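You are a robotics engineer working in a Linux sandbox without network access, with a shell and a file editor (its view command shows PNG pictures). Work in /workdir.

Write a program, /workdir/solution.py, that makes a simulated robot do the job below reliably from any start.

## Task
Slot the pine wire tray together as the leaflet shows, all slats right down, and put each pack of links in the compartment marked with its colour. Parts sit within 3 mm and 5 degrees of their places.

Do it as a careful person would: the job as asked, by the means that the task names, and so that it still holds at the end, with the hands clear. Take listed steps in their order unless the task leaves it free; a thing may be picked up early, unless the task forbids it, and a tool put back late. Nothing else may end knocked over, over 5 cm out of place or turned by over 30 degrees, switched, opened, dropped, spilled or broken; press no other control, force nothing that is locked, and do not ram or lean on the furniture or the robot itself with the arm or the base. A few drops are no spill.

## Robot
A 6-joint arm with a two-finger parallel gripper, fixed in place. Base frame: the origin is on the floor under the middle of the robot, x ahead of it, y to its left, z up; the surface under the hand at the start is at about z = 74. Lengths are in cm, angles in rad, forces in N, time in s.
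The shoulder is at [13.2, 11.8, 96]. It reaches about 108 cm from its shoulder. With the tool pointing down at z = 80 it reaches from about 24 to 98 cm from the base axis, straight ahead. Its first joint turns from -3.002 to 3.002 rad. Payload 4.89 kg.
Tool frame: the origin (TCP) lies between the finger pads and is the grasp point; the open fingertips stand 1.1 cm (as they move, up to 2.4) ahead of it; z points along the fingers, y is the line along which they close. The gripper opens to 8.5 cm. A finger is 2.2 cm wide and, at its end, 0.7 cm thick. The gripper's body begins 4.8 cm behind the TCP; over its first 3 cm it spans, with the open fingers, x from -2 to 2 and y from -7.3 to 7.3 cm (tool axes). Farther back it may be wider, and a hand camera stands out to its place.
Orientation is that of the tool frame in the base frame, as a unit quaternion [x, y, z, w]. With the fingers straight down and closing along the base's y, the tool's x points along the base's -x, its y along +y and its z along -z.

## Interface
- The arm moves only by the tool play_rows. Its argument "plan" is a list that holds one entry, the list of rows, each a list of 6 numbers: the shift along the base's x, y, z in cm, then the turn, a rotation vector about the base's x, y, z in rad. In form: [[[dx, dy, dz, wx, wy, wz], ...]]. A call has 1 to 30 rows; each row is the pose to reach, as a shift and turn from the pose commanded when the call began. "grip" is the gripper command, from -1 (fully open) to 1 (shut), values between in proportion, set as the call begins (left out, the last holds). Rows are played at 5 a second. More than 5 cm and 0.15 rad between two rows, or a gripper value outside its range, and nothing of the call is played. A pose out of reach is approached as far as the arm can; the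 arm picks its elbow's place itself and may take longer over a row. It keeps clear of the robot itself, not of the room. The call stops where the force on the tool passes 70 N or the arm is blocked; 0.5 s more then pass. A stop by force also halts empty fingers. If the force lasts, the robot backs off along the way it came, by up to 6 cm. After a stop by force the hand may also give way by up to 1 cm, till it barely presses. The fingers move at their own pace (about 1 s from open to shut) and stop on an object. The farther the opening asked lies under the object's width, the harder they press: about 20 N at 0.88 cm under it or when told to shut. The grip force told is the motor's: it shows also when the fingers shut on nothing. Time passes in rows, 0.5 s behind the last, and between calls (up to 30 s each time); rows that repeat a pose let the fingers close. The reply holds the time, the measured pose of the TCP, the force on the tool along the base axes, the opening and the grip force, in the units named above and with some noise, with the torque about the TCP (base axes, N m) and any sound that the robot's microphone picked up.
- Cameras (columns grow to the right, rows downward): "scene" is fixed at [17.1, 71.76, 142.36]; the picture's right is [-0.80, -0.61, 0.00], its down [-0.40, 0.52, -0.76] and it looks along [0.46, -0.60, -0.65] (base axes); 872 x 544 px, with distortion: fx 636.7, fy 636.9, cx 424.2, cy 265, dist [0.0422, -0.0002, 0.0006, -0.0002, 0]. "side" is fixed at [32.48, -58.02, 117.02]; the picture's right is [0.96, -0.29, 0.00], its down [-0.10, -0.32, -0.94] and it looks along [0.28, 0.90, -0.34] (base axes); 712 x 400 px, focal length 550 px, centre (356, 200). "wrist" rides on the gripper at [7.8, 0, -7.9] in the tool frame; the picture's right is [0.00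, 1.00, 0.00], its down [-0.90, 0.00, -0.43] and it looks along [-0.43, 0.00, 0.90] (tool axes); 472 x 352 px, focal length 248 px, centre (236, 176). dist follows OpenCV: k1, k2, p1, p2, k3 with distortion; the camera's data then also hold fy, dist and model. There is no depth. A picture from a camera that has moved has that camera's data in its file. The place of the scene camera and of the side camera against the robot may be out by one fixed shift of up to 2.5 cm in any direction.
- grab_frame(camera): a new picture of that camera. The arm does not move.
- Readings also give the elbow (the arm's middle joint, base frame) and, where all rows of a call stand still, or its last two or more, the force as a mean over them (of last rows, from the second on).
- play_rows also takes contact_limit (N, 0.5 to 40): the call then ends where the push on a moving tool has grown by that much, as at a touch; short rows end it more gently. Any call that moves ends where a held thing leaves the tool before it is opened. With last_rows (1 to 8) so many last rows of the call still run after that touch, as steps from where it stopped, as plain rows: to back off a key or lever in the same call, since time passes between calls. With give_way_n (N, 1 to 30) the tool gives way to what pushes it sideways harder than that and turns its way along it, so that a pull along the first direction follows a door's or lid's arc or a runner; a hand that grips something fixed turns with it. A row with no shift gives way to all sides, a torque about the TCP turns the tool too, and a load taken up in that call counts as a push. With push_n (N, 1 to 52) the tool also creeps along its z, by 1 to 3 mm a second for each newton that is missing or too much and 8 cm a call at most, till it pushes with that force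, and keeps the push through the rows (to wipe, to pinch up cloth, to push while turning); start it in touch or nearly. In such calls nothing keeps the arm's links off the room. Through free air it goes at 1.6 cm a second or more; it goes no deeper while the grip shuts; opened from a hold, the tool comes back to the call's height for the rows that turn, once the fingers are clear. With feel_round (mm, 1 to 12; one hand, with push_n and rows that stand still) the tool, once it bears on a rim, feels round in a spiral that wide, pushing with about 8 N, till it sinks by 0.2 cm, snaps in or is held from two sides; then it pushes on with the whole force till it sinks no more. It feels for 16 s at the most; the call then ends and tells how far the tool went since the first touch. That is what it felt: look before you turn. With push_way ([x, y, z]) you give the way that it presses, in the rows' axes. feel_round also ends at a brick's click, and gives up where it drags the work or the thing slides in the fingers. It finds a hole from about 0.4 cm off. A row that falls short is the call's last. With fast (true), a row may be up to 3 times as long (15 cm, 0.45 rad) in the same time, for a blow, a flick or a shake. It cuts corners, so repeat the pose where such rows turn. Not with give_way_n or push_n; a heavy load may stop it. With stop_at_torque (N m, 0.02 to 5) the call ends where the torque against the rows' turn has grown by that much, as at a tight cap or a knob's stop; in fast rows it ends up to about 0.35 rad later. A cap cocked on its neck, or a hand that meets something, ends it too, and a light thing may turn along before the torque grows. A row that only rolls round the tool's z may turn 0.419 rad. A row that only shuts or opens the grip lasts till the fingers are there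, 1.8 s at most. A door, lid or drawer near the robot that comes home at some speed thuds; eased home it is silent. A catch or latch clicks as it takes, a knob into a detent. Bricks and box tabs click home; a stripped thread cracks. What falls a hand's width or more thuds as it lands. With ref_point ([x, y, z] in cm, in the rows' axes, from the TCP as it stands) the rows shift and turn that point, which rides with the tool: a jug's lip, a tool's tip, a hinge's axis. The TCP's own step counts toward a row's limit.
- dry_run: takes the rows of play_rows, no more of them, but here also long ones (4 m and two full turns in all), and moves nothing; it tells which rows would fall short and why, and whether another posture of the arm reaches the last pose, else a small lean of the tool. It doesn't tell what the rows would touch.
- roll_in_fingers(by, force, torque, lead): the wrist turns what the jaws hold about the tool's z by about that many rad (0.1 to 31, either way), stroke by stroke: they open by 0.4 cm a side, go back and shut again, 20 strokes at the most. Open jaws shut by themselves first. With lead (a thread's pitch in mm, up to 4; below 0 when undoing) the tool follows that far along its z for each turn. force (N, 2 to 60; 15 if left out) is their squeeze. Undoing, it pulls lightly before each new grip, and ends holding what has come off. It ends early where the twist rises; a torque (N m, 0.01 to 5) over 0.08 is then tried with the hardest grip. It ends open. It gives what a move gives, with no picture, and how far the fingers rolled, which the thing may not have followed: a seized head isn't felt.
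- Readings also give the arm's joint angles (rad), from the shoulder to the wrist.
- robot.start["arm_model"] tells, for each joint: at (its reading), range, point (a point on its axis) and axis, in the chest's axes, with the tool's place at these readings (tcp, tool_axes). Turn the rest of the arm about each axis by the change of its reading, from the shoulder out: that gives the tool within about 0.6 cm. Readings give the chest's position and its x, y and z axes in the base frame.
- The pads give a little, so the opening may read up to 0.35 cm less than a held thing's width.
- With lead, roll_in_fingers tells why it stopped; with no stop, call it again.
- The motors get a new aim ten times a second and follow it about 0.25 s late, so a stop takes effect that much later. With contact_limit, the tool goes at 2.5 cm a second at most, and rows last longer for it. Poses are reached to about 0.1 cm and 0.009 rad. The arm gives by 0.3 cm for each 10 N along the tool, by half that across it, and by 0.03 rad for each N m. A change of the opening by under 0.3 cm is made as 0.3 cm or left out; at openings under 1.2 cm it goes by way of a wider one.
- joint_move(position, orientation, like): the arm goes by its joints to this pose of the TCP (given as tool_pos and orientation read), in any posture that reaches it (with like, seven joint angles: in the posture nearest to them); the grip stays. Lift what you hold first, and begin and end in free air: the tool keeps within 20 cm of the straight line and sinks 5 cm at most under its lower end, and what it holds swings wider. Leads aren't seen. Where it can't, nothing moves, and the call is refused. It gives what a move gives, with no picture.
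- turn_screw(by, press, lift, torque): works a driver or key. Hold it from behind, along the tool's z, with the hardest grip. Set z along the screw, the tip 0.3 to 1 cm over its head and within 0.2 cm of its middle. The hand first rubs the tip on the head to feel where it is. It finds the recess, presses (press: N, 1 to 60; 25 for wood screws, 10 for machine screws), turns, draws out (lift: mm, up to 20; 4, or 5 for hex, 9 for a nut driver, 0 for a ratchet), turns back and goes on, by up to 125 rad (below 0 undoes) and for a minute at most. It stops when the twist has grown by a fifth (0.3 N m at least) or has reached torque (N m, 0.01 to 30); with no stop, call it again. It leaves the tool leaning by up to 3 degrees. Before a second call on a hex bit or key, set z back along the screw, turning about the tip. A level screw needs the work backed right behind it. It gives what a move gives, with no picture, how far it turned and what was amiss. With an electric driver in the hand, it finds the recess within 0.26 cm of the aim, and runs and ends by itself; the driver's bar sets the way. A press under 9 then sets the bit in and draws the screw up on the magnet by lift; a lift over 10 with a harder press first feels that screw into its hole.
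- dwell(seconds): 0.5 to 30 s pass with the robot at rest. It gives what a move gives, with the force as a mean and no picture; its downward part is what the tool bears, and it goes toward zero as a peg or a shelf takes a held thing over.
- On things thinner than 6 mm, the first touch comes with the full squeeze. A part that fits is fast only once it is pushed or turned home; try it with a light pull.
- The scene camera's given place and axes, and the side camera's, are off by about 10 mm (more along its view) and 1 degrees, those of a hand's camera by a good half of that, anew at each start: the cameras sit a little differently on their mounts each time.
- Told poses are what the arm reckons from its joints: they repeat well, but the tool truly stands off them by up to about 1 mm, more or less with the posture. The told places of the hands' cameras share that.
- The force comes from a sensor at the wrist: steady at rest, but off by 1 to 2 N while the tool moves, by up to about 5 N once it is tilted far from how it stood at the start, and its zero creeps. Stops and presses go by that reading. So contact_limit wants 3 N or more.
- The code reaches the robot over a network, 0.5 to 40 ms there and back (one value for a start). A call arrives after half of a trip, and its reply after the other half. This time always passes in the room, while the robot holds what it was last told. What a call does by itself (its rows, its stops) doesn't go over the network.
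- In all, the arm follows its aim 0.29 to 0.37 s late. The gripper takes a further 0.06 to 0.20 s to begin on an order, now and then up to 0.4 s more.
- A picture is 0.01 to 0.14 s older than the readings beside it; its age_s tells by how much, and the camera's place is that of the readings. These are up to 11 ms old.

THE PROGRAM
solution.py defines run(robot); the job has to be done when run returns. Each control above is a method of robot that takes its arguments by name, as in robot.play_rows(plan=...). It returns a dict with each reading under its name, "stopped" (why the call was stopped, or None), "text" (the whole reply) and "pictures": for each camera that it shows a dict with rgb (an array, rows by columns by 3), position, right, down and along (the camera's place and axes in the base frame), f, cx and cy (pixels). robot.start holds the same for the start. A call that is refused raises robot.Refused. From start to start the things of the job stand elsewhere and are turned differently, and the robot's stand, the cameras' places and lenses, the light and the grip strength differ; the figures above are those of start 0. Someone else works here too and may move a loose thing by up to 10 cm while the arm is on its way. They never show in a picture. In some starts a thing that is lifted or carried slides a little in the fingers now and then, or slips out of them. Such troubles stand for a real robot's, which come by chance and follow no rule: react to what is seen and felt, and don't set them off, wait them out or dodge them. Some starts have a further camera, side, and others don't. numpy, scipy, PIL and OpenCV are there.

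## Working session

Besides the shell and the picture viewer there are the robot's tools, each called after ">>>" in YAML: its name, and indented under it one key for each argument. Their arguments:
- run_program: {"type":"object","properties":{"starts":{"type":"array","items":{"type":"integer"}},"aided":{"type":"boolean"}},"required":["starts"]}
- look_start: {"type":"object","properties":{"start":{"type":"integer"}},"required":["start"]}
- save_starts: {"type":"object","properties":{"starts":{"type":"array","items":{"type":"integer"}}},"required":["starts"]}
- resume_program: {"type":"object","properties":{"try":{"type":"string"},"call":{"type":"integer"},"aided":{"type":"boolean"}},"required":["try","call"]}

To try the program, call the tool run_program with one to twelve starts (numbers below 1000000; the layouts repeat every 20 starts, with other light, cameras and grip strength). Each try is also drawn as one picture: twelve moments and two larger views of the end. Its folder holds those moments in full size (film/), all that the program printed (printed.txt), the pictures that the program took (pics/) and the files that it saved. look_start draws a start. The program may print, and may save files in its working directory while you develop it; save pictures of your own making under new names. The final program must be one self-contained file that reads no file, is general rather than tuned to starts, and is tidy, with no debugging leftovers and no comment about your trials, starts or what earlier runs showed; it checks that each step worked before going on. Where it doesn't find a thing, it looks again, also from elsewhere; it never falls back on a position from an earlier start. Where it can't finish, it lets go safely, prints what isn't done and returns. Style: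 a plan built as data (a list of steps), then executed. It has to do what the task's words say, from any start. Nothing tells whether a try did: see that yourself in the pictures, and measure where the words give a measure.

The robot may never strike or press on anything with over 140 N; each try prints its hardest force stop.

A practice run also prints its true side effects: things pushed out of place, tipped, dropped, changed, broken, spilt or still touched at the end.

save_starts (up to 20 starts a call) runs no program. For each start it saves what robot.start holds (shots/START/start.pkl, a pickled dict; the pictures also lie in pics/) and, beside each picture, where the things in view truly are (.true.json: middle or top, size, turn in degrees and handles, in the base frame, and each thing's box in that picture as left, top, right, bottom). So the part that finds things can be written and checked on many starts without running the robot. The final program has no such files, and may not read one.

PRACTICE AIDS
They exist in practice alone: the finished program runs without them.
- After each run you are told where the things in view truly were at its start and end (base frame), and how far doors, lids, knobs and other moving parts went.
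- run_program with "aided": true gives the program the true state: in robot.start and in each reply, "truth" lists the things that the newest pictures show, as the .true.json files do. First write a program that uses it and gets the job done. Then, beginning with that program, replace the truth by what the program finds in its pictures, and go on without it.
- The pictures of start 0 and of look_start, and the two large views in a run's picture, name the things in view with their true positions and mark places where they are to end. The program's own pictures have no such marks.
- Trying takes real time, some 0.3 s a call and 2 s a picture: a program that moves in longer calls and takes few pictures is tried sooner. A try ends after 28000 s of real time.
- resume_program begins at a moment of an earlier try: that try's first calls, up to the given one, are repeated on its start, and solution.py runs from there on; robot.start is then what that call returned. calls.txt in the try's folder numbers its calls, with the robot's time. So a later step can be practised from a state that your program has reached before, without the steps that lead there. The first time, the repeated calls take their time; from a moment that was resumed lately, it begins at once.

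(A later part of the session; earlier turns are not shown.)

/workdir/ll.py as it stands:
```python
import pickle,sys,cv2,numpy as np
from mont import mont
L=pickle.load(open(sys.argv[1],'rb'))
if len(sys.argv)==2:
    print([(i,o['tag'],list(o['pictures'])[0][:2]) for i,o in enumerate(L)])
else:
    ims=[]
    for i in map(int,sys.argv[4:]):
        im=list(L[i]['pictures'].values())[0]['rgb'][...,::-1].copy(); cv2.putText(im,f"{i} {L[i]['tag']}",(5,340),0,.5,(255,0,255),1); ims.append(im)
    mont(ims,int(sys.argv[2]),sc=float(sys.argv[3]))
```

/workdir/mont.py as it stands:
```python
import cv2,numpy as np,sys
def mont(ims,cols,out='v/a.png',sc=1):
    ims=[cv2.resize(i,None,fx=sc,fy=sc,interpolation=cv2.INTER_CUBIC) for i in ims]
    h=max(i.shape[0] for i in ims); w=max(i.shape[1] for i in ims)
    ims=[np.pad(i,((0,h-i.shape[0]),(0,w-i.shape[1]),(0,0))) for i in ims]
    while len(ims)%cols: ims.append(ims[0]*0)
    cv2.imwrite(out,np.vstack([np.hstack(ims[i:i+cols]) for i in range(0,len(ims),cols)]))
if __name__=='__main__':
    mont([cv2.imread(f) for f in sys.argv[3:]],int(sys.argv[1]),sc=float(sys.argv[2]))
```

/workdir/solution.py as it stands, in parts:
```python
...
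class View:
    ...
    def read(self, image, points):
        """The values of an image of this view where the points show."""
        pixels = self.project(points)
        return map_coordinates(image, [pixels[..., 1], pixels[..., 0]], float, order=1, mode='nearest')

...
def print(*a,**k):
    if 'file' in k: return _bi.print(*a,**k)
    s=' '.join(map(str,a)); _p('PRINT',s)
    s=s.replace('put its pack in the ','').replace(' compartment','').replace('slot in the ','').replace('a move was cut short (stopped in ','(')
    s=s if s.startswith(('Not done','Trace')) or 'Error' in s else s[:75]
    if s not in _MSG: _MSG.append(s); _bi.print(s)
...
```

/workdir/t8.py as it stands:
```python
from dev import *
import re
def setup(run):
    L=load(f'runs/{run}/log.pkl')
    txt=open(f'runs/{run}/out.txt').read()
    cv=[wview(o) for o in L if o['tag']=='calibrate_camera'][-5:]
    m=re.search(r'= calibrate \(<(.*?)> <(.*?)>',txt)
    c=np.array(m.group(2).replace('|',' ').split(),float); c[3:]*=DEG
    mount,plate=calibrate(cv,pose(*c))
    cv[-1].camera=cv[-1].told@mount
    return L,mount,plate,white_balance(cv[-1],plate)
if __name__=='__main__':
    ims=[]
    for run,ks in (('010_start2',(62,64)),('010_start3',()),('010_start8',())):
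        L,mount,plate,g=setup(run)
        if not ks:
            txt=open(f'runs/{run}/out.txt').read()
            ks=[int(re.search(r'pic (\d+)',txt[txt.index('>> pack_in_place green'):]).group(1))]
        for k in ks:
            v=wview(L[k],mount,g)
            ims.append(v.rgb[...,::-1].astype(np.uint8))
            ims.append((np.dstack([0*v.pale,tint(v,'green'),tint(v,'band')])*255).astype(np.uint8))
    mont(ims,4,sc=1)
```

View /workdir/runs/021_start121/film.png

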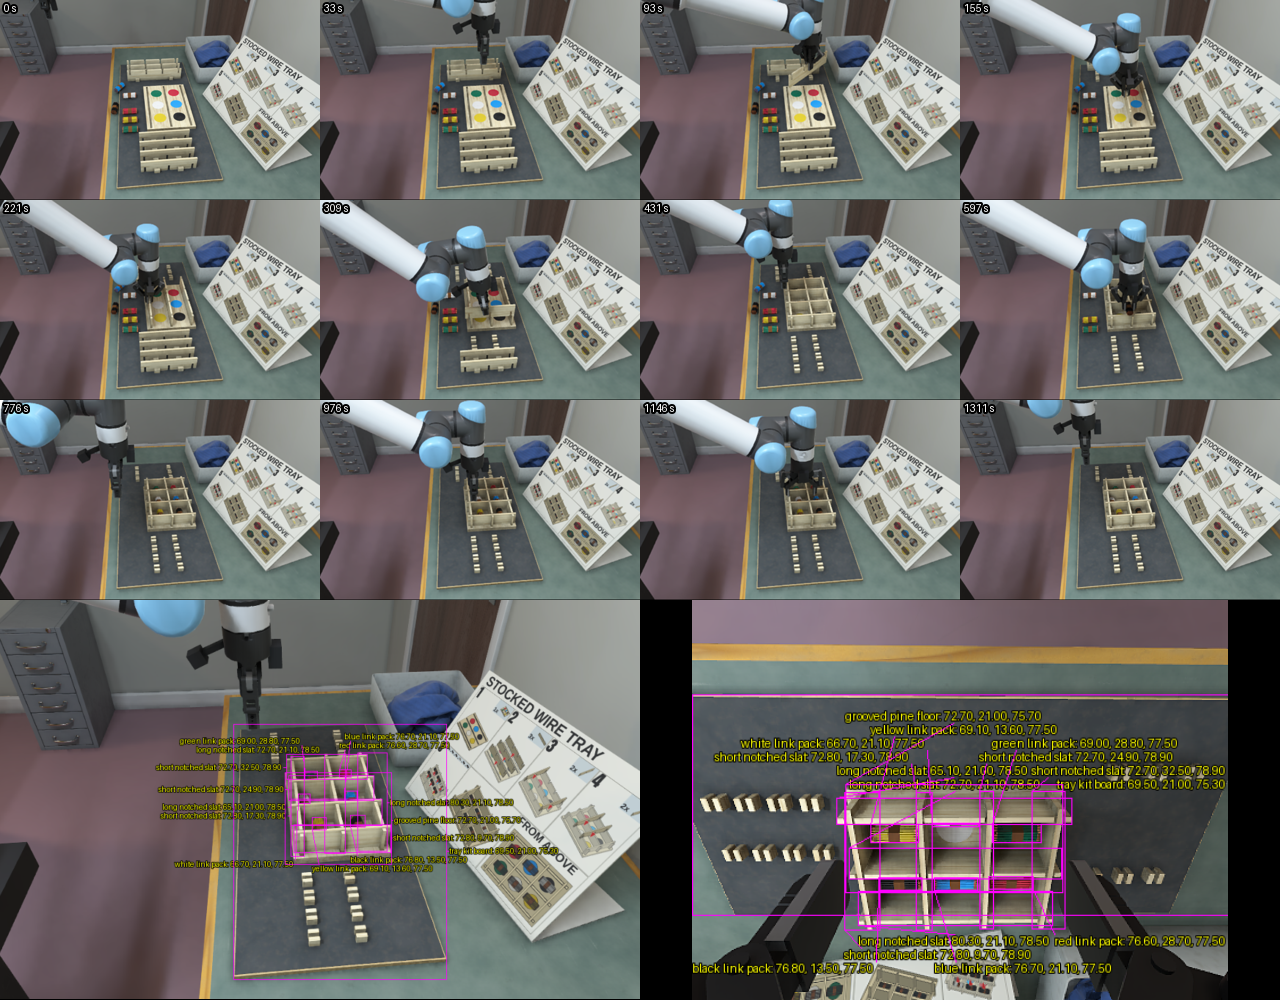

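```bash
cd /workdir && for r in runs/021_start*; do echo "== $r"; grep -n -B7 "held thing left the too$\|held thing left the to$\|STOP.*held thing\|slipped out" $r/out.txt | grep "#[0-9]* t=\|slipped" | sed 's/M\[.*\] w/w/' | cut -c1-140 | tail -40 | grep -B3 "STOP.*held\|slipped" | head -24; done
```

```text
== runs/021_start100
== runs/021_start121
861-      #395 t=758.1 <69.50 21.24 80.30|-89.3 0.1 0.2> F[-0.5, -1.0, 1.1] w3.56 {'cont': 6} 
862-      #396 t=759.7 <69.53 21.26 79.82|-89.3 0.2 0.3> F[-0.3, -0.4, 1.3] w3.56 {'cont': 4} STOP : the force on the tool chang
864-      #397 t=762.1 <69.52 21.26 79.82|-89.3 0.2 0.3> F[-0.1, -0.8, 0.5] w2.48 {'grip': 1.0} 
865:      #398 t=763.4 <69.46 21.24 82.63|-89.4 0.1 0.4> F[-0.7, -0.5, 0.5] w0.0 {} STOP : the held thing left the too
920-      #424 t=810.2 <69.59 21.24 80.28|-89.4 0.1 -0.1> F[-0.9, 0.2, 1.1] w3.56 {'cont': 6} 
921-      #425 t=811.8 <69.60 21.22 79.87|-89.4 0.2 0.0> F[-0.8, -0.6, 2.5] w3.56 {'cont': 4} STOP : the force on the tool chang
923-      #426 t=813.8 <69.60 21.22 79.89|-89.4 0.2 0.0> F[-0.5, -0.4, 1.9] w2.39 {'grip': 1.0} 
924:      #427 t=815.1 <69.60 21.22 82.49|-89.4 0.2 0.0> F[-0.5, -0.5, 0.3] w0.0 {} STOP : the held thing left the too
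979-      #453 t=874.6 <69.63 21.28 80.30|-88.9 -0.1 -0.1> F[-0.5, -0.2, 1.0] w3.64 {'cont': 6} 
980-      #454 t=876.0 <69.62 21.28 79.92|-88.9 -0.1 -0.1> F[-1.4, -0.5, 2.2] w3.64 {'cont': 4} STOP : the force on the tool chang
982-      #455 t=878.3 <69.62 21.28 79.92|-88.9 -0.1 -0.1> F[-0.8, -0.5, 1.6] w2.39 {'grip': 1.0} 
983:      #456 t=879.5 <69.64 21.28 82.49|-88.9 -0.2 -0.0> F[-0.2, -0.8, 1.1] w0.0 {} STOP : the held thing left the too
1100-      #542 t=1030.5 <69.70 21.21 80.22|-88.5 -0.0 0.2> F[-0.3, -0.8, 1.2] w3.56 {'cont': 6} 
1101-      #543 t=1031.9 <69.66 21.24 79.90|-88.5 -0.0 0.2> F[-0.5, -0.6, 2.1] w3.56 {'cont': 4} STOP : the force on the tool chang
1103-      #544 t=1034.2 <69.66 21.24 79.91|-88.5 -0.0 0.2> F[-0.1, -0.3, 1.5] w2.39 {'grip': 1.0} 
1104:      #545 t=1035.4 <69.64 21.27 82.55|-88.5 -0.0 0.2> F[-0.3, -0.9, 1.0] w0.0 {} STOP : the held thing left the too
1159-      #571 t=1092.4 <69.70 22.04 80.30|-88.1 0.0 -0.2> F[-0.7, -0.1, 1.3] w3.56 {'cont': 6} 
1160-      #572 t=1093.8 <69.65 22.08 79.91|-88.1 -0.2 -0.0> F[-1.3, -0.9, 2.3] w3.56 {'cont': 4} STOP : the force on the tool chang
1162-      #573 t=1096.1 <69.65 22.08 79.92|-88.1 0.0 0.0> F[0.1, -0.9, 1.8] w2.39 {'grip': 1.0} 
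1163:      #574 t=1097.2 <69.62 22.07 82.26|-88.1 -0.2 -0.0> F[-0.2, -0.2, 0.7] w0.0 {} STOP : the held thing left the too
== runs/021_start142
533-      #249 t=488.5 <63.21 45.56 78.79|-50.8 -0.1 0.2> F[0.5, -0.5, 0.7] w3.65 {'cont': 6} 
534-      #250 t=490.4 <63.28 45.60 78.04|-50.8 -0.1 0.2> F[0.4, -0.1, 0.5] w3.65 {'cont': 4} 
536-      #251 t=492.5 <63.28 45.60 78.05|-50.8 -0.1 0.2> F[0.0, 0.4, 0.8] w2.55 {'grip': 1.0} 
537:      #252 t=493.8 <63.22 45.59 80.96|-50.8 -0.1 0.2> F[0.6, -0.3, -0.1] w0.0 {} STOP : the held thing left the too
== runs/021_start163
== runs/021_start184
398-      #187 t=389.6 <67.62 -0.99 79.03|0.2 -10.0 0.4> F[0.1, -0.2, 0.6] w1.84 {'cont': 4} 
400-      #188 t=391.9 <67.62 -0.98 79.03|0.3 -10.1 -0.0> F[0.2, 0.0, 0.1] w0.6 {'grip': 1.0} 
401-      #189 t=393.6 <67.61 -1.00 82.04|0.4 -10.1 -0.1> F[-0.3, 0.2, -0.8] w0.6 {} 
404:      #190 t=395.3 <67.58 -0.95 89.08|0.3 -10.1 -0.0> F[-0.1, 0.2, -1.4] w0.0 {} STOP : the held thing left the too
--
913-      #429 t=866.8 <57.54 13.61 78.06|0.5 0.2 0.0> F[0.1, 0.8, 1.7] w2.56 {'grip': 1.0} 
914-      #430 t=868.5 <57.59 13.61 81.06|0.5 0.2 0.0> F[0.4, -0.2, -0.1] w2.56 {} 
917-      #431 t=870.0 <57.52 13.61 86.34|0.5 0.2 0.0> F[0.1, 0.4, -0.3] w2.56 {} 
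918:      #432 t=872.0 <59.57 13.59 86.31|15.5 0.2 0.0> F[-0.1, 0.3, 1.3] w0.0 {} STOP : the held thing left the too heard: thud
== runs/021_start205
620-      #290 t=575.5 <70.18 11.17 77.95|1.3 10.2 -0.0> F[-0.2, 0.4, 0.4] w2.55 {'grip': 1.0} 
621-      #291 t=577.2 <70.13 11.15 80.99|1.3 10.2 -0.0> F[0.2, 0.5, -1.0] w2.55 {} 
626:      #292 t=581.8 <70.16 11.14 86.23|1.3 10.1 -0.0> F[0.1, 0.2, -0.3] w0.0 {} STOP : the held thing left the too
830-      #420 t=802.9 <66.60 26.74 78.78|7.0 0.0 -0.1> F[0.2, 0.2, 0.1] w3.63 {'cont': 6} 
831-      #421 t=804.8 <66.59 26.75 77.98|7.0 0.0 -0.1> F[0.2, 0.3, -0.2] w3.63 {'cont': 4} 
833-      #422 t=806.8 <66.59 26.75 77.99|7.0 0.0 -0.1> F[-0.1, 0.3, 0.0] w2.55 {'grip': 1.0} 
834:      #423 t=808.5 <66.56 26.73 81.02|7.0 0.0 -0.1> F[0.3, 0.1, -0.5] w0.0 {} STOP : the held thing left the too
== runs/021_start226
== runs/021_start247
620-      #293 t=598.8 <51.20 40.49 77.44|30.5 -0.1 0.2> F[0.7, 0.6, 1.2] w2.56 {'grip': 1.0} 
621-      #294 t=600.5 <51.18 40.48 80.46|30.5 -0.1 0.2> F[0.2, 0.4, -0.4] w2.56 {} 
626-      #295 t=606.1 <51.14 40.44 86.30|30.5 -0.1 0.2> F[0.5, 0.4, -0.7] w2.56 {} 
627:      #296 t=608.0 <55.67 41.59 86.34|45.0 0.2 0.2> F[0.1, 0.6, 0.2] w0.0 {} STOP : the held thing left the too
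== runs/021_start268
585-      #279 t=581.0 <71.19 23.55 78.66|0.2 -10.0 -0.0> F[-0.7, 0.2, 0.5] w3.6 {'cont': 6} 
586-      #280 t=582.9 <71.42 23.53 77.94|0.2 -10.0 -0.0> F[-0.8, 0.0, 0.0] w3.6 {'cont': 4} 
588-      #281 t=585.0 <71.42 23.53 77.94|0.2 -10.0 -0.0> F[-0.8, -0.1, 0.0] w2.55 {'grip': 1.0} 
589:      #282 t=586.4 <71.40 23.54 80.91|0.2 -10.1 -0.0> F[-0.9, 0.0, -0.5] w0.0 {} STOP : the held thing left the too
== runs/021_start289
== runs/021_start310
== runs/021_start331
```

```bash
cd /workdir && grep -A12 ">> gauge_slat" runs/021_start184/out.txt | head -40 | cut -c1-160; ls runs | sed 's/_.*//' | uniq -c | tr '\n' ' '
```

```text
>> gauge_slat long slat <7.60 0.00 2.10|-90.0 0.0 0.0>
>> over_seat <6.60 -1.00 2.10|-90.0 0.0 0.0>
      #46 pic 15 wrist 
   = fit_edges (<73.02 21.06 76.35|0.1 0.0 0.0> 0.84)
   = fit_edges (<73.02 21.06 76.35|0.1 0.0 0.0> 0.84)
   = over_seat <79.62 20.07 80.50|-89.9 0.0 0.0>
      #47 t=100.9 <79.67 20.06 84.29|-90.0 0.0 -0.2> F[0.0, -0.1, 1.0] M[0.01, 0.0, 0.01] w0.6 {'cont': 6} 
      #48 t=104.2 <79.69 20.05 81.31|-90.0 0.0 -0.2> F[-0.1, -0.2, 1.0] M[0.09, -0.04, 0.01] w0.6 {'cont': 6} STOP 4: the force on the tool chan
      #49 t=105.3 <79.69 20.05 81.79|-90.0 0.0 -0.2> F[-0.3, 0.5, -0.2] M[-0.05, -0.02, 0.0] w0.6 {} 
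>> over_seat <7.60 0.00 2.10|-90.0 0.0 0.0>
      #50 pic 16 wrist 
   = fit_edges (<73.00 21.05 76.35|0.0 0.0 0.0> 0.69)
   = fit_edges (<73.00 21.05 76.35|0.0 0.0 0.0> 0.69)
--
>> gauge_slat long slat <0.00 0.00 2.10|90.0 0.0 0.0>
>> over_seat <-1.00 -1.00 2.10|90.0 0.0 0.0>
      #73 pic 18 wrist 
   = fit_edges (<73.05 21.09 76.35|-0.0 0.0 0.0> 0.88)
   = fit_edges (<73.05 21.09 76.35|-0.0 0.0 0.0> 0.88)
   = over_seat <72.05 20.09 80.40|90.0 0.0 0.0>
      #74 t=154.4 <72.03 20.02 84.18|90.0 -0.2 -0.1> F[0.0, 0.4, 1.3] M[-0.05, -0.01, 0.03] w0.6 {'cont': 6} 
      #75 t=157.6 <72.10 20.03 81.20|90.0 -0.2 -0.1> F[0.3, -0.1, 1.6] M[-0.06, 0.01, 0.02] w0.6 {'cont': 6} STOP 3: the force on the tool chan
      #76 t=158.7 <72.09 20.05 81.69|90.0 -0.2 -0.1> F[0.5, -0.1, -0.2] M[0.0, 0.07, -0.01] w0.6 {} 
>> over_seat <0.00 0.00 2.10|90.0 0.0 0.0>
      #77 pic 19 wrist 
   = fit_edges (<73.07 21.09 76.35|-0.0 0.0 0.0> 0.82)
   = fit_edges (<73.07 21.09 76.35|-0.0 0.0 0.0> 0.82)
--
>> gauge_slat long slat <-7.60 0.00 2.10|-90.0 0.0 0.0>
>> over_seat <-8.60 -1.00 2.10|-90.0 0.0 0.0>
      #101 pic 21 wrist 
   = fit_edges (<73.07 21.03 76.35|-0.1 0.0 0.0> 0.83)
   = fit_edges (<73.07 21.03 76.35|-0.1 0.0 0.0> 0.83)
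   = over_seat <64.47 20.04 80.41|-90.1 0.0 0.0>
      #102 t=212.8 <64.52 20.02 84.12|-90.0 -0.3 0.0> F[0.0, -0.5, 0.7] M[0.08, -0.01, 0.01] w0.6 {'cont': 6} 
      #103 t=214.6 <64.47 20.02 83.14|-90.1 -0.2 0.1> F[0.4, 0.3, 1.5] M[0.03, -0.01, 0.01] w0.6 {'cont': 6} STOP : the force on the tool chang
      #104 t=215.7 <64.47 20.01 83.64|-90.0 -0.3 0.0> F[0.6, 0.2, 0.6] M[-0.05, 0.08, -0.01] w0.6 {} 
!! gauge_slat the long slat has slid in the fingers
!! insert_slat the long slat has slid in the fingers
!! slot_slat the long slat has slid in the fingers
      1 002       1 003       1 004       4 005       8 006       1 007       1 008       2 009      12 010       2 011       2 012       8 013       4 014       1 015       4 016       4 017       6 018       1 019       6 020      12 021 
```

```bash
cd /workdir && cat > an4.py <<'E'
import re,glob,sys
for d in sorted(glob.glob('runs/0*')):
    try: L=open(d+'/out.txt').read().split('\n')
    except: continue
    if 'DROP=' in open(d+'/solution.py').read(): continue
    if len(sys.argv)>1 and not any(d.startswith('runs/'+a) for a in sys.argv[1:]): continue
    out=[]
    for i,l in enumerate(L):
        if l.startswith('>> gauge_slat'):
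            tr=0.8 if 'long' in l else 5.0
            z=None; hs=[]
            for m in L[i+1:i+12]:
                if '= over_seat' in m and z is None: z=float(re.search(r'<\S+ \S+ (\S+)\|',m).group(1))
                if ' t=' in m and 'cont' in m: hs.append(float(re.search(r'<\S+ \S+ (\S+)\|',m).group(1)))
                if m.startswith('>> over_seat') and z is not None: break
            if z and hs: out.append(f"{l.split()[2][0]}{hs[min(1,len(hs)-1)]-z-tr:.2f}")
        if 'STOP' in l and 'held thing' in l:
            w=[m for m in L[:i] if ' w' in m and ' t=' in m][-1]
            out.append('DROP'+re.search(r' w(\S+)',w).group(1))
    print(d[5:],' '.join(out))
E
python an4.py
```

```text
Traceback (most recent call last):
  File "/workdir/an4.py", line 19, in <module>
    out.append('DROP'+re.search(r' w(\S+)',w).group(1))
                      ^^^^^^^^^^^^^^^^^^^^^^^^^^^^^
AttributeError: 'NoneType' object has no attribute 'group'
```

```bash
cd /workdir && sed -i "s/re.search(r' w(\\\\S+)',w)/re.search(r' w ?=?(\\\\S+)',w)/" an4.py && python an4.py | awk 'NF>1'
```

```text
006_start10 DROP0.6
012_start1 l-0.00 l0.01 l-0.00 s0.01 s-0.11 s-0.01 s0.00 s-0.01
012_start8 l0.01 l-0.01 l-0.01 s0.00 s0.00 s0.01 s0.00
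013_start10 l-0.00 l0.04 l0.05 s-0.01 s-0.04 DROP0.6
013_start12 l-0.00 l0.00 l0.01 s-0.01 s-0.02 s0.00 s0.00
013_start13 l-0.02 l0.70 l-0.00 s0.18 s0.00 s0.00 s-0.03
013_start15 l0.01 l-0.01 l-0.02 s-0.10 s-0.01 s0.01 s0.01
013_start17 l-0.00 l3.28 DROP0.6 DROP0.0 DROP0.36 l-0.01 l0.02 s0.01 s0.47 s-0.03 s0.00 s-0.01
013_start2 l-0.00 l0.02 l0.03 s-0.04 s-0.02 s-0.03 s0.01
013_start3 l-0.00 l-0.01 l-0.04 s0.00 s-0.03 s0.00 s0.01
013_start6 l0.01 l1.35 l-0.00 s-0.04 s0.24 s-0.03 s-0.01 DROP2.56
021_start100 l-0.01 l0.02 l-0.01 s0.10 s-0.11 s0.00 s-0.10
021_start121 l0.00 l-0.01 l-0.01 s0.01 s0.00 s0.00 s0.01 DROP2.48 DROP2.39 DROP2.39 DROP2.39 DROP2.39
021_start142 l-0.00 l-0.00 l0.00 s0.01 s-0.02 s0.00 s-0.03 DROP2.55
021_start163 l-0.01 l-0.02 l0.00 s0.00 s-0.01 s-0.02 s0.03
021_start184 l0.01 l-0.00 l1.93 l0.01 s0.00 DROP0.6 s0.00 s-0.02 s-0.01 DROP2.56
021_start205 l-0.00 l-0.01 l2.50 l0.02 s-0.02 s-0.03 s-0.01 s-0.02 DROP2.55 DROP2.55
021_start226 l0.02 l0.03 l-0.03 s-0.01 s0.00 s-0.02 s0.00
021_start247 l-0.00 l-0.02 l0.01 s0.38 s-0.03 s-0.01 s-0.01 s-0.02 DROP2.56
021_start268 l0.00 l0.01 l0.02 s-0.01 s0.01 s-0.01 s-0.01 s0.03 DROP2.55
021_start289 l-0.01 l-0.01 l0.02 s-0.01 s0.02 s-0.01 s-0.01
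021_start310 l-0.02 l-0.02 l0.03 s0.00 s-0.02 s0.02 s-0.01
021_start331 l0.00 l-0.02 l-0.01 s0.00 s0.03 s0.00 s0.00
```

```bash
cd /workdir && sed -n '1164,$p' runs/021_start121/out.txt | grep -v "'grip': -1.0\|fit_edges\|>> choose\|>> approach\|>> pick\|standing\|strays\|find_board" | sed 's/^ *//; s/M\[.*\] w/w/; s/packs {.*white/white/' | awk '/ pic /{l=$0; next} l{print l; l=""} {print}' | cut -c1-200 | head -70; sed -n '978,1010p' runs/021_start121/out.txt | sed 's/^ *//; s/M\[.*\] w/w/' | cut -c1-120 | grep -v "^!!"|head -12
```

```text
!! pick a move was cut short (stopped in row 4: the held thing left the tool; the commanded pose is now the measured one)
!! take_pack a move was cut short (stopped in row 4: the held thing left the tool; the commanded pose is now the measured one)
!! stock_pack a move was cut short (stopped in row 4: the held thing left the tool; the commanded pose is now the measured one)
!! check_pack a move was cut short (stopped in row 4: the held thing left the tool; the commanded pose is now the measured one)
PRINT put its pack in the near middle compartment: a move was cut short (stopped in row 4: the held thing left the tool; the commanded pose is now the measured one)
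#575 t=1098.7 <69.65 22.07 87.42|-88.1 -0.2 -0.0> F[-0.4, -0.3, 0.6] w0.0 {} 
>> survey
#576 t=1100.4 <69.60 22.05 94.92|-88.1 -0.2 -0.0> F[-0.5, -0.5, 0.9] w0.0 {} 
#590 pic 156 wrist 
white:<69.76 21.25 77.54|-87.5 0.0 0.0>}
>> check_pack <-3.80 0.00 1.12|90.0 0.0 0.0>
>> pack_in_place white <-3.80 0.00 1.12|90.0 0.0 0.0>
#592 pic 157 wrist 
= fit_pack white (<69.78 21.27 77.54|92.1 0.0 0.0> 0.73)
= pack_in_place white False
>> stock_pack <-3.80 0.00 1.12|90.0 0.0 0.0>
>> take_pack white <-3.80 0.00 1.12|90.0 0.0 0.0>
>> locate_pack white
#596 pic 159 wrist 
= fit_pack white (<69.73 21.22 76.82|-88.4 0.0 0.0> 0.80)
= fit_pack white (<69.77 21.28 77.54|-87.8 0.0 0.0> 0.75)
= locate_pack white <69.77 21.28 77.54|-87.8 0.0 0.0>
= choose_grasp (0.88 ((5.80 2.60 2.25) <-0.18 0.00 2.04|0.0 -5.0 0.0> <0.00 0.00 -2.05|0.0 5.0 0.0> 2.60 3.10 <0.00 0.00 1.12|0.0 0.0 0.0> 0) <69.76 21.45 79.58|-87.8 -5.0 -0.0> <-3.80 0.00 1.12|-90.0
= choose_grasp (0.00 ((5.80 2.60 2.25) <0.00 -2.09 2.21|0.0 0.0 0.0> <0.00 2.09 -2.21|0.0 0.0 0.0> 2.00 6.50 <0.00 0.00 1.12|0.0 0.0 0.0> 0) <67.68 21.19 79.75|-87.8 0.0 0.0> None)
>> sweep (0.00 ((5.80 2.60 2.25) <0.00 -2.09 2.21|0.0 0.0 0.0> <0.00 2.09 -2.21|0.0 0.0 0.0> 2.00 6.50 <0.00 0.00 1.12|0.0 0.0 0.0> 0) <67.68 21.19 79.75|-87.8 0.0 0.0> None)
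#597 t=1152.3 <67.68 21.19 87.40|-87.7 0.2 0.0> F[0.1, -0.9, 1.0] w6.52 {'grip': -0.53} 
#598 t=1153.8 <67.69 21.19 84.26|-87.7 0.2 -0.1> F[0.0, -0.6, 1.8] w6.52 {} 
#599 t=1155.9 <67.70 21.20 80.96|-87.7 0.2 -0.1> F[0.0, 0.1, 1.4] w6.52 {'cont': 6} 
#600 t=1158.8 <67.70 21.18 79.74|-87.7 0.2 -0.1> F[-0.2, -0.3, 1.5] w6.52 {'cont': 3} 
#601 t=1165.3 <67.56 21.17 79.86|-88.9 0.2 0.0> F[-5.3, -0.7, 4.6] w3.11 {'grip': 0.53} 
>> release 3.40
#602 t=1167.6 <67.55 21.17 79.86|-88.5 0.2 0.1> F[-0.5, -0.3, 1.1] w3.37 {'grip': 0.2} 
#603 t=1169.2 <67.66 21.15 84.24|-87.6 0.2 0.1> F[-0.4, 0.3, 0.5] w3.37 {} 
>> take_pack white <-3.80 0.00 1.12|90.0 0.0 0.0>
>> locate_pack white
#604 t=1170.5 <67.68 21.15 87.45|-87.6 0.2 0.1> F[-0.2, -0.3, 1.0] w3.37 {} 
#608 pic 161 wrist 
= fit_pack white (<67.94 21.03 76.61|-89.8 0.0 0.0> 0.52)
= fit_pack white (<68.00 21.12 77.54|-89.6 0.0 0.0> 0.50)
= locate_pack white <68.00 21.12 77.54|-89.6 0.0 0.0>
= choose_grasp (4.34 ((5.80 2.60 2.25) <-0.80 0.00 2.05|0.0 0.0 0.0> <0.80 0.00 -2.05|0.0 0.0 0.0> 2.60 3.60 <0.00 0.00 1.12|0.0 0.0 0.0> 0) <68.00 21.92 79.59|-89.6 0.0 0.0> <-3.80 0.00 1.12|-90.0 0.
= choose_grasp (0.00 ((5.80 2.60 2.25) <0.00 -2.09 2.21|0.0 0.0 0.0> <0.00 2.09 -2.21|0.0 0.0 0.0> 2.00 6.50 <0.00 0.00 1.12|0.0 0.0 0.0> 0) <65.91 21.10 79.75|-89.6 0.0 0.0> None)
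>> sweep (0.00 ((5.80 2.60 2.25) <0.00 -2.09 2.21|0.0 0.0 0.0> <0.00 2.09 -2.21|0.0 0.0 0.0> 2.00 6.50 <0.00 0.00 1.12|0.0 0.0 0.0> 0) <65.91 21.10 79.75|-89.6 0.0 0.0> None)
#609 t=1176.7 <65.88 21.06 87.38|-89.4 0.2 0.0> F[-0.1, -0.8, 1.9] w6.52 {'grip': -0.53} 
#610 t=1178.1 <65.92 21.08 84.25|-89.4 0.2 -0.1> F[-0.3, -0.8, 1.5] w6.52 {} 
#611 t=1180.3 <65.92 21.07 80.99|-89.4 0.2 0.0> F[0.6, -0.3, 1.9] w6.52 {'cont': 6} 
#612 t=1183.2 <65.94 21.07 79.76|-89.4 0.2 -0.1> F[0.1, -0.3, 1.8] w6.52 {'cont': 3} 
#613 t=1189.7 <66.23 21.06 80.20|-89.5 0.3 1.1> F[6.9, -0.4, 7.9] w2.88 {'grip': 0.53} 
>> release 3.40
#614 t=1191.9 <66.23 21.06 80.20|-89.5 0.4 1.1> F[-0.2, -0.2, 0.7] w3.37 {'grip': 0.2} 
#615 t=1193.6 <65.94 21.12 84.28|-89.5 0.0 -0.2> F[-0.4, -0.3, 0.8] w3.37 {} 
>> take_pack white <-3.80 0.00 1.12|90.0 0.0 0.0>
>> locate_pack white
#616 t=1194.9 <65.94 21.13 87.39|-89.5 0.0 -0.2> F[-0.4, -0.4, 1.1] w3.37 {} 
#620 pic 163 wrist 
= fit_pack white (<66.80 21.01 76.53|-89.3 0.0 0.0> 0.56)
= fit_pack white (<66.83 21.09 77.54|-89.7 0.0 0.0> 0.54)
= locate_pack white <66.83 21.09 77.54|-89.7 0.0 0.0>
= choose_grasp (0.02 ((5.80 2.60 2.25) <-0.80 0.00 2.05|0.0 0.0 0.0> <0.80 0.00 -2.05|0.0 0.0 0.0> 2.60 3.60 <0.00 0.00 1.12|0.0 0.0 0.0> 0) <66.83 21.89 79.59|-89.7 0.0 0.0> <-3.80 0.00 1.12|-90.0 0.
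#621 t=1201.4 <66.83 21.85 87.39|-89.5 0.0 -0.2> F[-0.2, -0.6, 1.7] w3.56 {'grip': 0.15} 
#622 t=1202.9 <66.85 21.87 84.07|-89.5 0.0 -0.2> F[-0.2, -0.5, 1.7] w3.56 {} 
#623 pic 164 wrist 
= fit_pack white (<66.78 21.17 77.54|-92.3 0.0 0.0> 0.57)
#624 t=1204.1 <66.87 21.87 83.71|-89.5 0.0 -0.2> F[-0.4, -0.4, 2.3] w3.6 {'cont': 6} STOP : the force on the tool chang
!! pick a move was cut short (stopped in row 2: the force on the tool changed by as much as was asked; the commanded pose now lies on the row's line, as far along as the tool got)
!! take_pack a move was cut short (stopped in row 2: the force on the tool changed by as much as was asked; the commanded pose now lies on the row's line, as far along as the tool got)
!! stock_pack a move was cut short (stopped in row 2: the force on the tool changed by as much as was asked; the commanded pose now lies on the row's line, as far along as the tool got)
!! check_pack a move was cut short (stopped in row 2: the force on the tool changed by as much as was asked; the commanded pose now lies on the row's line, as far along as the tool got)
PRINT put its pack in the near middle compartment: a move was cut short (stopped in row 2: the force on the tool changed by as much as was asked; the commanded pose now lies on the row's line, as far 
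#625 t=1205.4 <66.85 21.86 87.43|-89.5 0.0 -0.2> F[-1.0, 0.0, 0.5] w3.6 {} 
>> pick (0.34 ((5.80 2.60 2.25) <0.00 0.00 2.05|0.0 0.0 0.0> <0.00 0.00 -2.05|0.0 0.0 0.0> 2.60 3.60 <0.00 0.00 1.12|0.0
#453 t=874.6 <69.63 21.28 80.30|-88.9 -0.1 -0.1> F[-0.5, -0.2, 1.0] w3.64 {'cont': 6} 
#454 t=876.0 <69.62 21.28 79.92|-88.9 -0.1 -0.1> F[-1.4, -0.5, 2.2] w3.64 {'cont': 4} STOP : the force on the tool chang
>> close_on ((5.80 2.60 2.25) <0.00 0.00 2.05|0.0 0.0 0.0> <0.00 0.00 -2.38|0.0 0.0 0.0> 2.60 3.60 <0.00 0.00 1.12|0.0 0
#455 t=878.3 <69.62 21.28 79.92|-88.9 -0.1 -0.1> F[-0.8, -0.5, 1.6] w2.39 {'grip': 1.0} 
#456 t=879.5 <69.64 21.28 82.49|-88.9 -0.2 -0.0> F[-0.2, -0.8, 1.1] w0.0 {} STOP : the held thing left the too
PRINT put its pack in the near middle compartment: a move was cut short (stopped in row 4: the held thing left the tool;
#457 t=881.0 <69.62 21.29 87.40|-88.9 -0.1 -0.1> F[-0.4, -0.9, 0.5] w0.0 {} 
>> survey
#458 t=882.7 <69.63 21.29 94.90|-88.9 -0.1 -0.1> F[-0.4, -0.5, 0.7] w0.0 {} 
#459 t=886.1 <77.09 25.00 100.44|0.1 0.1 -0.1> F[-0.3, -0.5, 0.3] w8.51 {'grip': -1.0} 
#460 pic 98 wrist 
```

```bash
cd /workdir && for s in 13 17 6; do echo == $s; grep -A3 ">> gauge_slat" runs/013_start$s/out.txt | grep TRUTH | sed 's/.*TRUTH//' | cut -c1-120; grep -A2 ">> over_seat <.*1.12" runs/013_start$s/out.txt | grep TRUTH | sed 's/.*TRUTH//' | cut -c1-120; done; for s in 10 12 15 2 3; do echo == $s;  grep -A2 ">> over_seat <.*1.12" runs/013_start$s/out.txt | grep TRUTH | sed 's/.*tilt/tilt/' | cut -c1-120; done
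```

```text
== 13
 long notched slat [84.6, 15.0, 85.8] yaw 90.0 tilt 0 inhand [-0.   -0.02 -1.95]
 long notched slat [77.0, 15.1, 85.0] yaw 90.0 tilt 0 inhand [ 0.1   0.04 -2.6 ]
 long notched slat [69.4, 15.0, 85.7] yaw -90.0 tilt 0 inhand [ 0.02  0.03 -1.94]
 short notched slat [77.1, 26.5, 85.1] yaw -90.0 tilt 2 inhand [ 1.67  0.03 -2.04]
 short notched slat [77.1, 3.7, 85.4] yaw -90.0 tilt 0 inhand [ 1.68  0.04 -1.78]
 short notched slat [77.1, 18.9, 85.4] yaw -90.0 tilt 0 inhand [ 1.69  0.01 -1.83]
 short notched slat [77.2, 11.2, 85.4] yaw -90.0 tilt 0 inhand [ 1.78  0.03 -1.79]
 white link pack [74.3, 16.0, 84.0] yaw -90.0 tilt 1 inhand [-0.01  0.04 -1.84]
 yellow link pack [74.4, 8.5, 84.0] yaw -90.0 tilt 0 inhand [-0.05 -0.01 -1.9 ]
 red link pack [82.1, 23.7, 84.0] yaw -90.0 tilt 0 inhand [-0.03  0.07 -1.88]
 green link pack [74.5, 23.6, 84.0] yaw -90.0 tilt 0 inhand [ 0.8  -0.02 -1.91]
 black link pack [82.2, 8.4, 83.9] yaw 90.0 tilt 1 inhand [-0. -0. -2.]
 blue link pack [82.1, 16.1, 84.0] yaw -90.0 tilt 0 inhand [-0.04 -0.02 -1.95]
== 17
 long notched slat [74.6, 14.9, 85.8] yaw -89.0 tilt 0 inhand [ 0.07  0.03 -1.9 ]
 long notched slat [67.0, 15.1, 85.9] yaw 90.0 tilt 0 inhand [ 0.01  0.02 -1.85]
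 long notched slat [67.0, 15.0, 85.7] yaw -90.0 tilt 0 inhand [ 0.06  0.07 -2.01]
 long notched slat [59.4, 14.8, 85.7] yaw -89.0 tilt 0 inhand [ 0.09  0.01 -1.93]
 short notched slat [67.1, 26.5, 85.3] yaw -90.0 tilt 0 inhand [ 1.8  -0.02 -1.84]
 short notched slat [66.6, 3.5, 83.6] yaw -90.0 tilt 8 inhand [ 2.13 -0.04 -2.82]
 short notched slat [67.5, 6.1, 85.4] yaw -89.0 tilt 0 inhand [ 1.87  0.03 -1.55]
 short notched slat [67.1, 21.4, 85.4] yaw -90.0 tilt 0 inhand [ 2.03  0.04 -1.  ]
 short notched slat [67.2, 13.7, 85.4] yaw -90.0 tilt 0 inhand [ 2.   -0.03 -1.04]
 white link pack [64.5, 18.5, 83.9] yaw -90.0 tilt 0 inhand [-0.04 -0.03 -2.04]
 yellow link pack [64.7, 10.9, 84.0] yaw -89.0 tilt 0 inhand [-0.05 -0.02 -1.97]
 red link pack [72.1, 26.2, 84.0] yaw -90.0 tilt 0 inhand [-0.07  0.01 -1.91]
 green link pack [64.7, 26.0, 84.0] yaw -89.0 tilt 0 inhand [ 0.06  0.04 -1.9 ]
 black link pack [72.4, 10.8, 83.9] yaw 91.0 tilt 0 inhand [-0.01 -0.01 -1.99]
 blue link pack [72.1, 18.5, 84.0] yaw -89.0 tilt 0 inhand [-0.   -0.05 -1.9 ]
== 6
 long notched slat [79.5, 9.9, 85.8] yaw -90.0 tilt 0 inhand [ 0.11 -0.02 -1.95]
 long notched slat [71.9, 10.2, 84.4] yaw 90.0 tilt 0 inhand [ 0.12  0.03 -3.33]
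 long notched slat [64.4, 10.0, 85.7] yaw -90.0 tilt 0 inhand [-0.03  0.01 -1.96]
 short notched slat [72.2, 21.4, 85.4] yaw -90.0 tilt 0 inhand [ 1.74  0.07 -1.81]
 short notched slat [72.1, -1.4, 85.1] yaw -90.0 tilt 3 inhand [ 1.79  0.05 -2.1 ]
 short notched slat [72.2, 13.8, 85.4] yaw -90.0 tilt 0 inhand [ 1.77  0.02 -1.81]
 short notched slat [72.2, 6.1, 85.3] yaw -90.0 tilt 0 inhand [ 1.76 -0.04 -1.91]
 white link pack [69.5, 11.1, 84.0] yaw 90.0 tilt 0 inhand [ 0.13 -0.04 -1.91]
 yellow link pack [69.6, 3.4, 84.0] yaw -90.0 tilt 0 inhand [ 0.01 -0.02 -1.86]
 red link pack [77.3, 18.6, 83.9] yaw 90.0 tilt 0 inhand [-0.05  0.02 -1.9 ]
 green link pack [69.6, 18.6, 84.0] yaw -90.0 tilt 120 inhand [ 0.06  0.01 -1.91]
 black link pack [77.3, 3.4, 84.0] yaw -90.0 tilt 60 inhand [ 0.76 -0.01 -1.93]
 blue link pack [77.4, 11.1, 84.1] yaw 90.0 tilt 4 inhand [ 0.01 -0.03 -1.88]
== 10
== 12
tilt 0 inhand [-0.01  0.   -1.83]
tilt 0 inhand [-0.04  0.04 -1.85]
tilt 0 inhand [ 0.    0.03 -1.86]
tilt 0 inhand [-0.03  0.06 -1.86]
tilt 0 inhand [ 0.06  0.01 -2.  ]
tilt 0 inhand [-0.14 -0.07 -1.79]
== 15
tilt 0 inhand [-0.02 -0.02 -1.91]
tilt 0 inhand [ 0.02 -0.03 -1.95]
tilt 0 inhand [-0.12 -0.06 -1.92]
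tilt 0 inhand [-0.01 -0.02 -1.89]
tilt 1 inhand [-0.05 -0.02 -1.96]
tilt 0 inhand [-0.1   0.02 -1.86]
== 2
tilt 1 inhand [-0.02 -0.   -1.88]
tilt 0 inhand [-0.08  0.03 -1.83]
tilt 0 inhand [ 0.01  0.04 -1.85]
tilt 1 inhand [-0.09  0.   -1.85]
tilt 0 inhand [-0.04 -0.02 -1.81]
tilt 0 inhand [-0.03 -0.01 -1.89]
== 3
tilt 0 inhand [-0.03  0.09 -1.88]
tilt 0 inhand [ 0.02  0.11 -1.88]
tilt 0 inhand [-0.15  0.01 -2.  ]
tilt 0 inhand [-0.1   0.1  -1.94]
tilt 0 inhand [-0.03  0.04 -1.91]
tilt 0 inhand [-0.08  0.1  -1.98]
```

```bash
cd /workdir && awk '/#625 /{c=1} c' runs/021_start121/out.txt | grep -v "'grip': -1.0\|>> choose\|>> approach\|>> pick\|standing\|strays\|find_board\|^!!" | sed 's/^ *//; s/M\[.*\] w/w/; s/packs {.*white/white/' | awk '/ pic /{l=$0; next} l{print l; l=""} {print}' | cut -c1-160 | head -30; python ll.py runs/021_start121/log.pkl 3 1.0 165 166 172 173 174 163
```

```text
#625 t=1205.4 <66.85 21.86 87.43|-89.5 0.0 -0.2> F[-1.0, 0.0, 0.5] w3.6 {} 
>> survey
#626 t=1207.1 <66.82 21.87 94.91|-89.5 0.0 -0.2> F[0.2, 0.1, 1.2] w3.56 {} 
#640 pic 171 wrist 
= fit_edges (<72.76 21.04 76.41|0.2 0.0 0.0> 0.93)
= fit_edges (<72.76 21.04 76.41|0.2 0.0 0.0> 0.93)
white:<66.81 21.09 77.54|-89.4 0.0 0.0>}
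>> check_pack <-3.80 0.00 1.12|90.0 0.0 0.0>
>> pack_in_place white <-3.80 0.00 1.12|90.0 0.0 0.0>
#642 pic 172 wrist 
= fit_edges (<72.77 21.05 76.41|0.2 0.0 0.0> 0.91)
= fit_edges (<72.77 21.05 76.41|0.2 0.0 0.0> 0.91)
= fit_pack white (<66.86 21.12 77.54|90.5 0.0 0.0> 0.57)
= pack_in_place white False
>> stock_pack <-3.80 0.00 1.12|90.0 0.0 0.0>
>> take_pack white <-3.80 0.00 1.12|90.0 0.0 0.0>
>> locate_pack white
#646 pic 174 wrist 
= fit_pack white (<66.92 21.01 76.55|-89.7 0.0 0.0> 0.44)
PRINT put its pack in the near middle compartment: the white pack is not where it was
>> survey
#647 t=1257.5 <69.44 15.19 94.93|-89.8 0.2 0.0> F[-0.5, -0.7, 0.9] w8.51 {} 
#661 pic 181 wrist 
= fit_edges (<72.76 21.03 76.41|0.2 0.0 0.0> 0.93)
= fit_edges (<72.76 21.03 76.41|0.2 0.0 0.0> 0.93)
white:<66.89 21.09 77.54|-89.2 0.0 0.0>}
>> check_pack <-3.80 0.00 1.12|90.0 0.0 0.0>
>> pack_in_place white <-3.80 0.00 1.12|90.0 0.0 0.0>
#663 pic 182 wrist 
= fit_edges (<72.76 21.05 76.41|0.2 0.0 0.0> 0.90)
```

View /workdir/v/a.png

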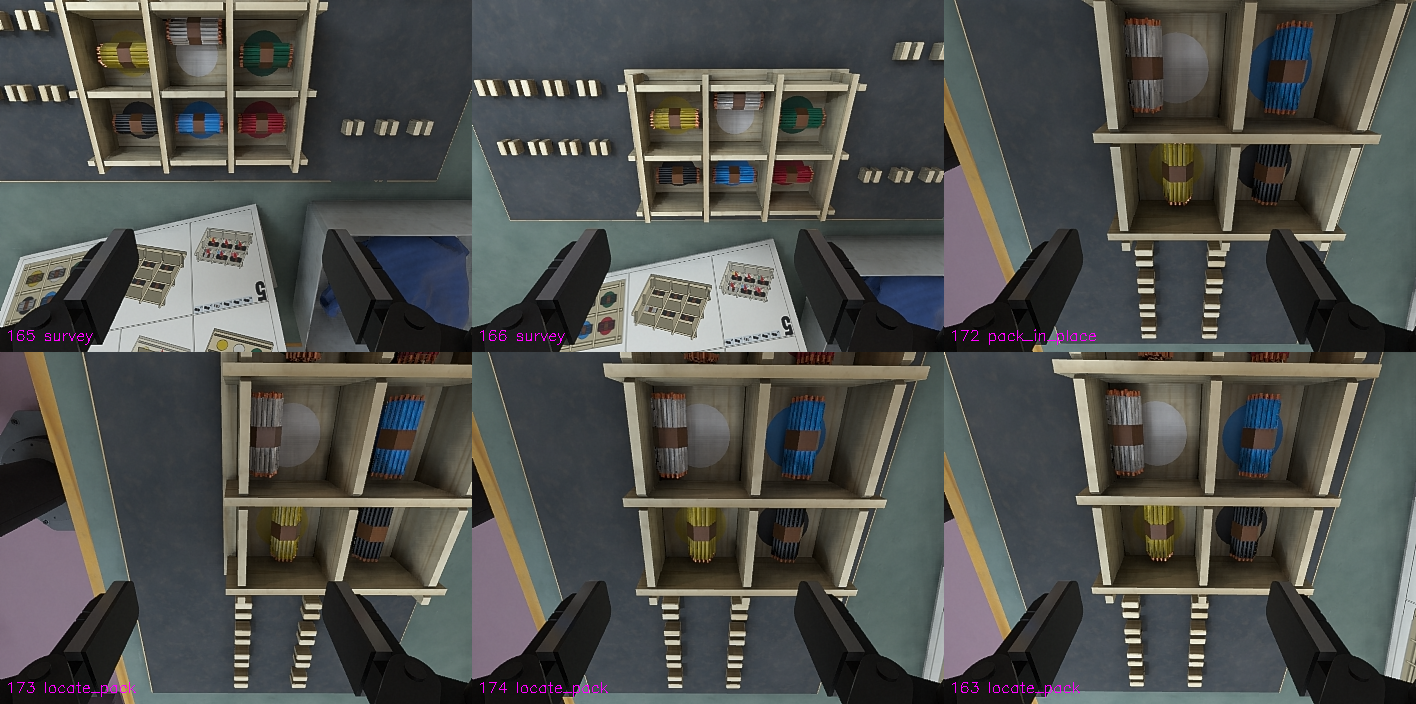

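```bash
cd /workdir && cat dev.py | head -60; cat t16.py | head -40; cat sub.py
```

```text
import glob,pickle,json,time,sys
for f in sorted(glob.glob('/workdir/src/[a-y]_*.py')): exec(compile(open(f).read(),f,'exec'))
from mont import mont
np.set_printoptions(precision=2,suppress=True,linewidth=170)
LOGS={s:f'runs/006_start{s}/log.pkl' for s in (6,7,9,10,11,14,15,19)}
def load(s): return pickle.load(open(LOGS[s] if s in LOGS else s,'rb'))
def wview(o,mount=np.eye(4),gains=1.):
    return View(o['pictures']['wrist'],mount,gains,hand_blockers(hand_pose(o['tool']),o['tool']['grip_width']))
def truth(o,name): return [t for t in o['truth'] if name in t['name']]
def cd(T):
    c=coords(T); c[3:]/=DEG; return c

SEATS_=[(LONG,pose(x,0,5-2.9,90*DEG)) for x in (7.6,0,-7.6)]+[(SHORT,pose(0,y,2.5)) for y in (11.4,-11.4,3.8,-3.8)]
def gains_(v,P):
    pts=carried(P,[(x,y,-1.4) for x in (-11,-12,11,12) for y in np.arange(-14,14,.3)])
    c=np.median([v.read(v.rgb[...,k],pts) for k in range(3)],1)
    g=np.array([.96,1,1.04])/c
    return g/g[1]
def slat_solid(kind,T): return box(T,kind.size)
def draw_box(im,v,T,size,col):
    c=np.array(list(product(*[(-s/2,s/2) for s in size]))); p=v.project(carried(T,c))
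    for i in range(8):
        for j in range(i):
            if (c[i]!=c[j]).sum()==1: cv2.line(im,tuple((p[i]*16).astype(int)),tuple((p[j]*16).astype(int)),col if c[i][2]+c[j][2]<=0 else (0,0,255),1,cv2.LINE_AA,4)
from dev import *
import re
S=pickle.load(open('S.pkl','rb'))
def P(s):
    c=np.array(re.findall(r'-?[\d.]+',s),float); c[3:]*=DEG; return pose(*c)
for run in sys.argv[1:]:
    L=load(f'runs/{run}/log.pkl'); mount,plate,g=S[run]; txt=open(f'runs/{run}/out.txt').read()
    board=P(re.search(r'find_board (<.*>)',txt).group(1)); seen=set()
    for m in re.finditer(r'>> locate_stray (\w+) slat (<.*>)',txt):
        kind=LONG if m.group(1)=='long' else SHORT; rough=P(m.group(2))
        k=int(re.search(r'pic (\d+)',txt[m.end():]).group(1))
        if L[k+4]['tag']!='locate_stray': continue
        vs=[wview(o,mount,g) for o in L[k:k+5]]
        T={tuple(t['centre']):t for o in L[k:k+5] for t in truth(o,'slat')}
        me=min((t for t in T.values() if m.group(1) in t['name']),key=lambda t:norm(t['centre']-rough[:3,3]))
        if tuple(me['centre']) in seen: continue
        seen.add(tuple(me['centre']))
        fl=[t for o in L[k-7:k+5] for t in truth(o,'floor')][-1]
        pl=pose(*fl['centre'][:2],plate[2,3],((fl['yaw'])%180-90)*DEG)
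        solids=[box(raised(pl,-.7),PLATE)]+[box(board@pose(x,y,.8),HOLDER) for x,y in list(product((-8,8),(20,24.5,29)))+list(product((-3.8,3.8),(-18,-22,-26,-30)))]
        for t in T.values():
            kd=LONG if 'long' in t['name'] else SHORT
            if t is not me: solids.append(box(pose(*t['centre'],(t['yaw']+(90 if kd==SHORT else 0))*DEG),kd.size))
        ev=[stray_pine(v,pl,[d for d in DOTS if d!=(-3.8,0)],solids) for v in vs]; t1=time.time()
        w=SlatSearch(kind,vs,ev,solids+[box(raised(board,-.5),BOARD),box(raised(board,-6),(300,300,10))],box(rough,kind.size).grown(3)).best()
        print(run,k,'true',me['centre'],me['yaw'],me['tilt'],'->',None if w is None else (cd(w)-np.r_[me['centre'],0,0,0]),round(time.time()-t1,1))
import glob,re
def sub(old, new):
    hits=[p for p in glob.glob('/workdir/src/*.py') if old in open(p).read()]
    if len(hits)!=1 or open(hits[0]).read().count(old)!=1: print('!!! NO/MULTI MATCH',hits,old[:90]); return
    s=open(hits[0]).read(); open(hits[0],'w').write(s.replace(old,new))
def redef(name,new):
    """replace a whole def"""
    for p in glob.glob('/workdir/src/[a-y]*.py'):
        s=open(p).read(); m=re.search(r'^( *)def '+name+r'\(.*?\n(?:(?:\1 +.*)?\n)*',s,re.M)
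        if m:
            body=m.group(0); tail=body[len(body.rstrip('\n')):]
            open(p,'w').write(s[:m.start()]+(new.strip('\n')+tail if new else '')+s[m.end():]); return
    print('!!! NO DEF',name)
```

```bash
cd /workdir && cat mk_setup.py; cat mont.py
```

```text
from t8 import *
import os
S=pickle.load(open('S.pkl','rb')) if os.path.exists('S.pkl') else {}
for d in sorted(glob.glob('runs/0*_start*')):
    run=d[5:]
    if run<'009' or run in S or not os.path.exists(d+'/log.pkl'): continue
    try: S[run]=setup(run)[1:]
    except Exception as e: print(run,e)
pickle.dump(S,open('S.pkl','wb'))
import cv2,numpy as np,sys
def mont(ims,cols,out='v/a.png',sc=1):
    ims=[cv2.resize(i,None,fx=sc,fy=sc,interpolation=cv2.INTER_CUBIC) for i in ims]
    h=max(i.shape[0] for i in ims); w=max(i.shape[1] for i in ims)
    ims=[np.pad(i,((0,h-i.shape[0]),(0,w-i.shape[1]),(0,0))) for i in ims]
    while len(ims)%cols: ims.append(ims[0]*0)
    cv2.imwrite(out,np.vstack([np.hstack(ims[i:i+cols]) for i in range(0,len(ims),cols)]))
if __name__=='__main__':
    mont([cv2.imread(f) for f in sys.argv[3:]],int(sys.argv[1]),sc=float(sys.argv[2]))
```

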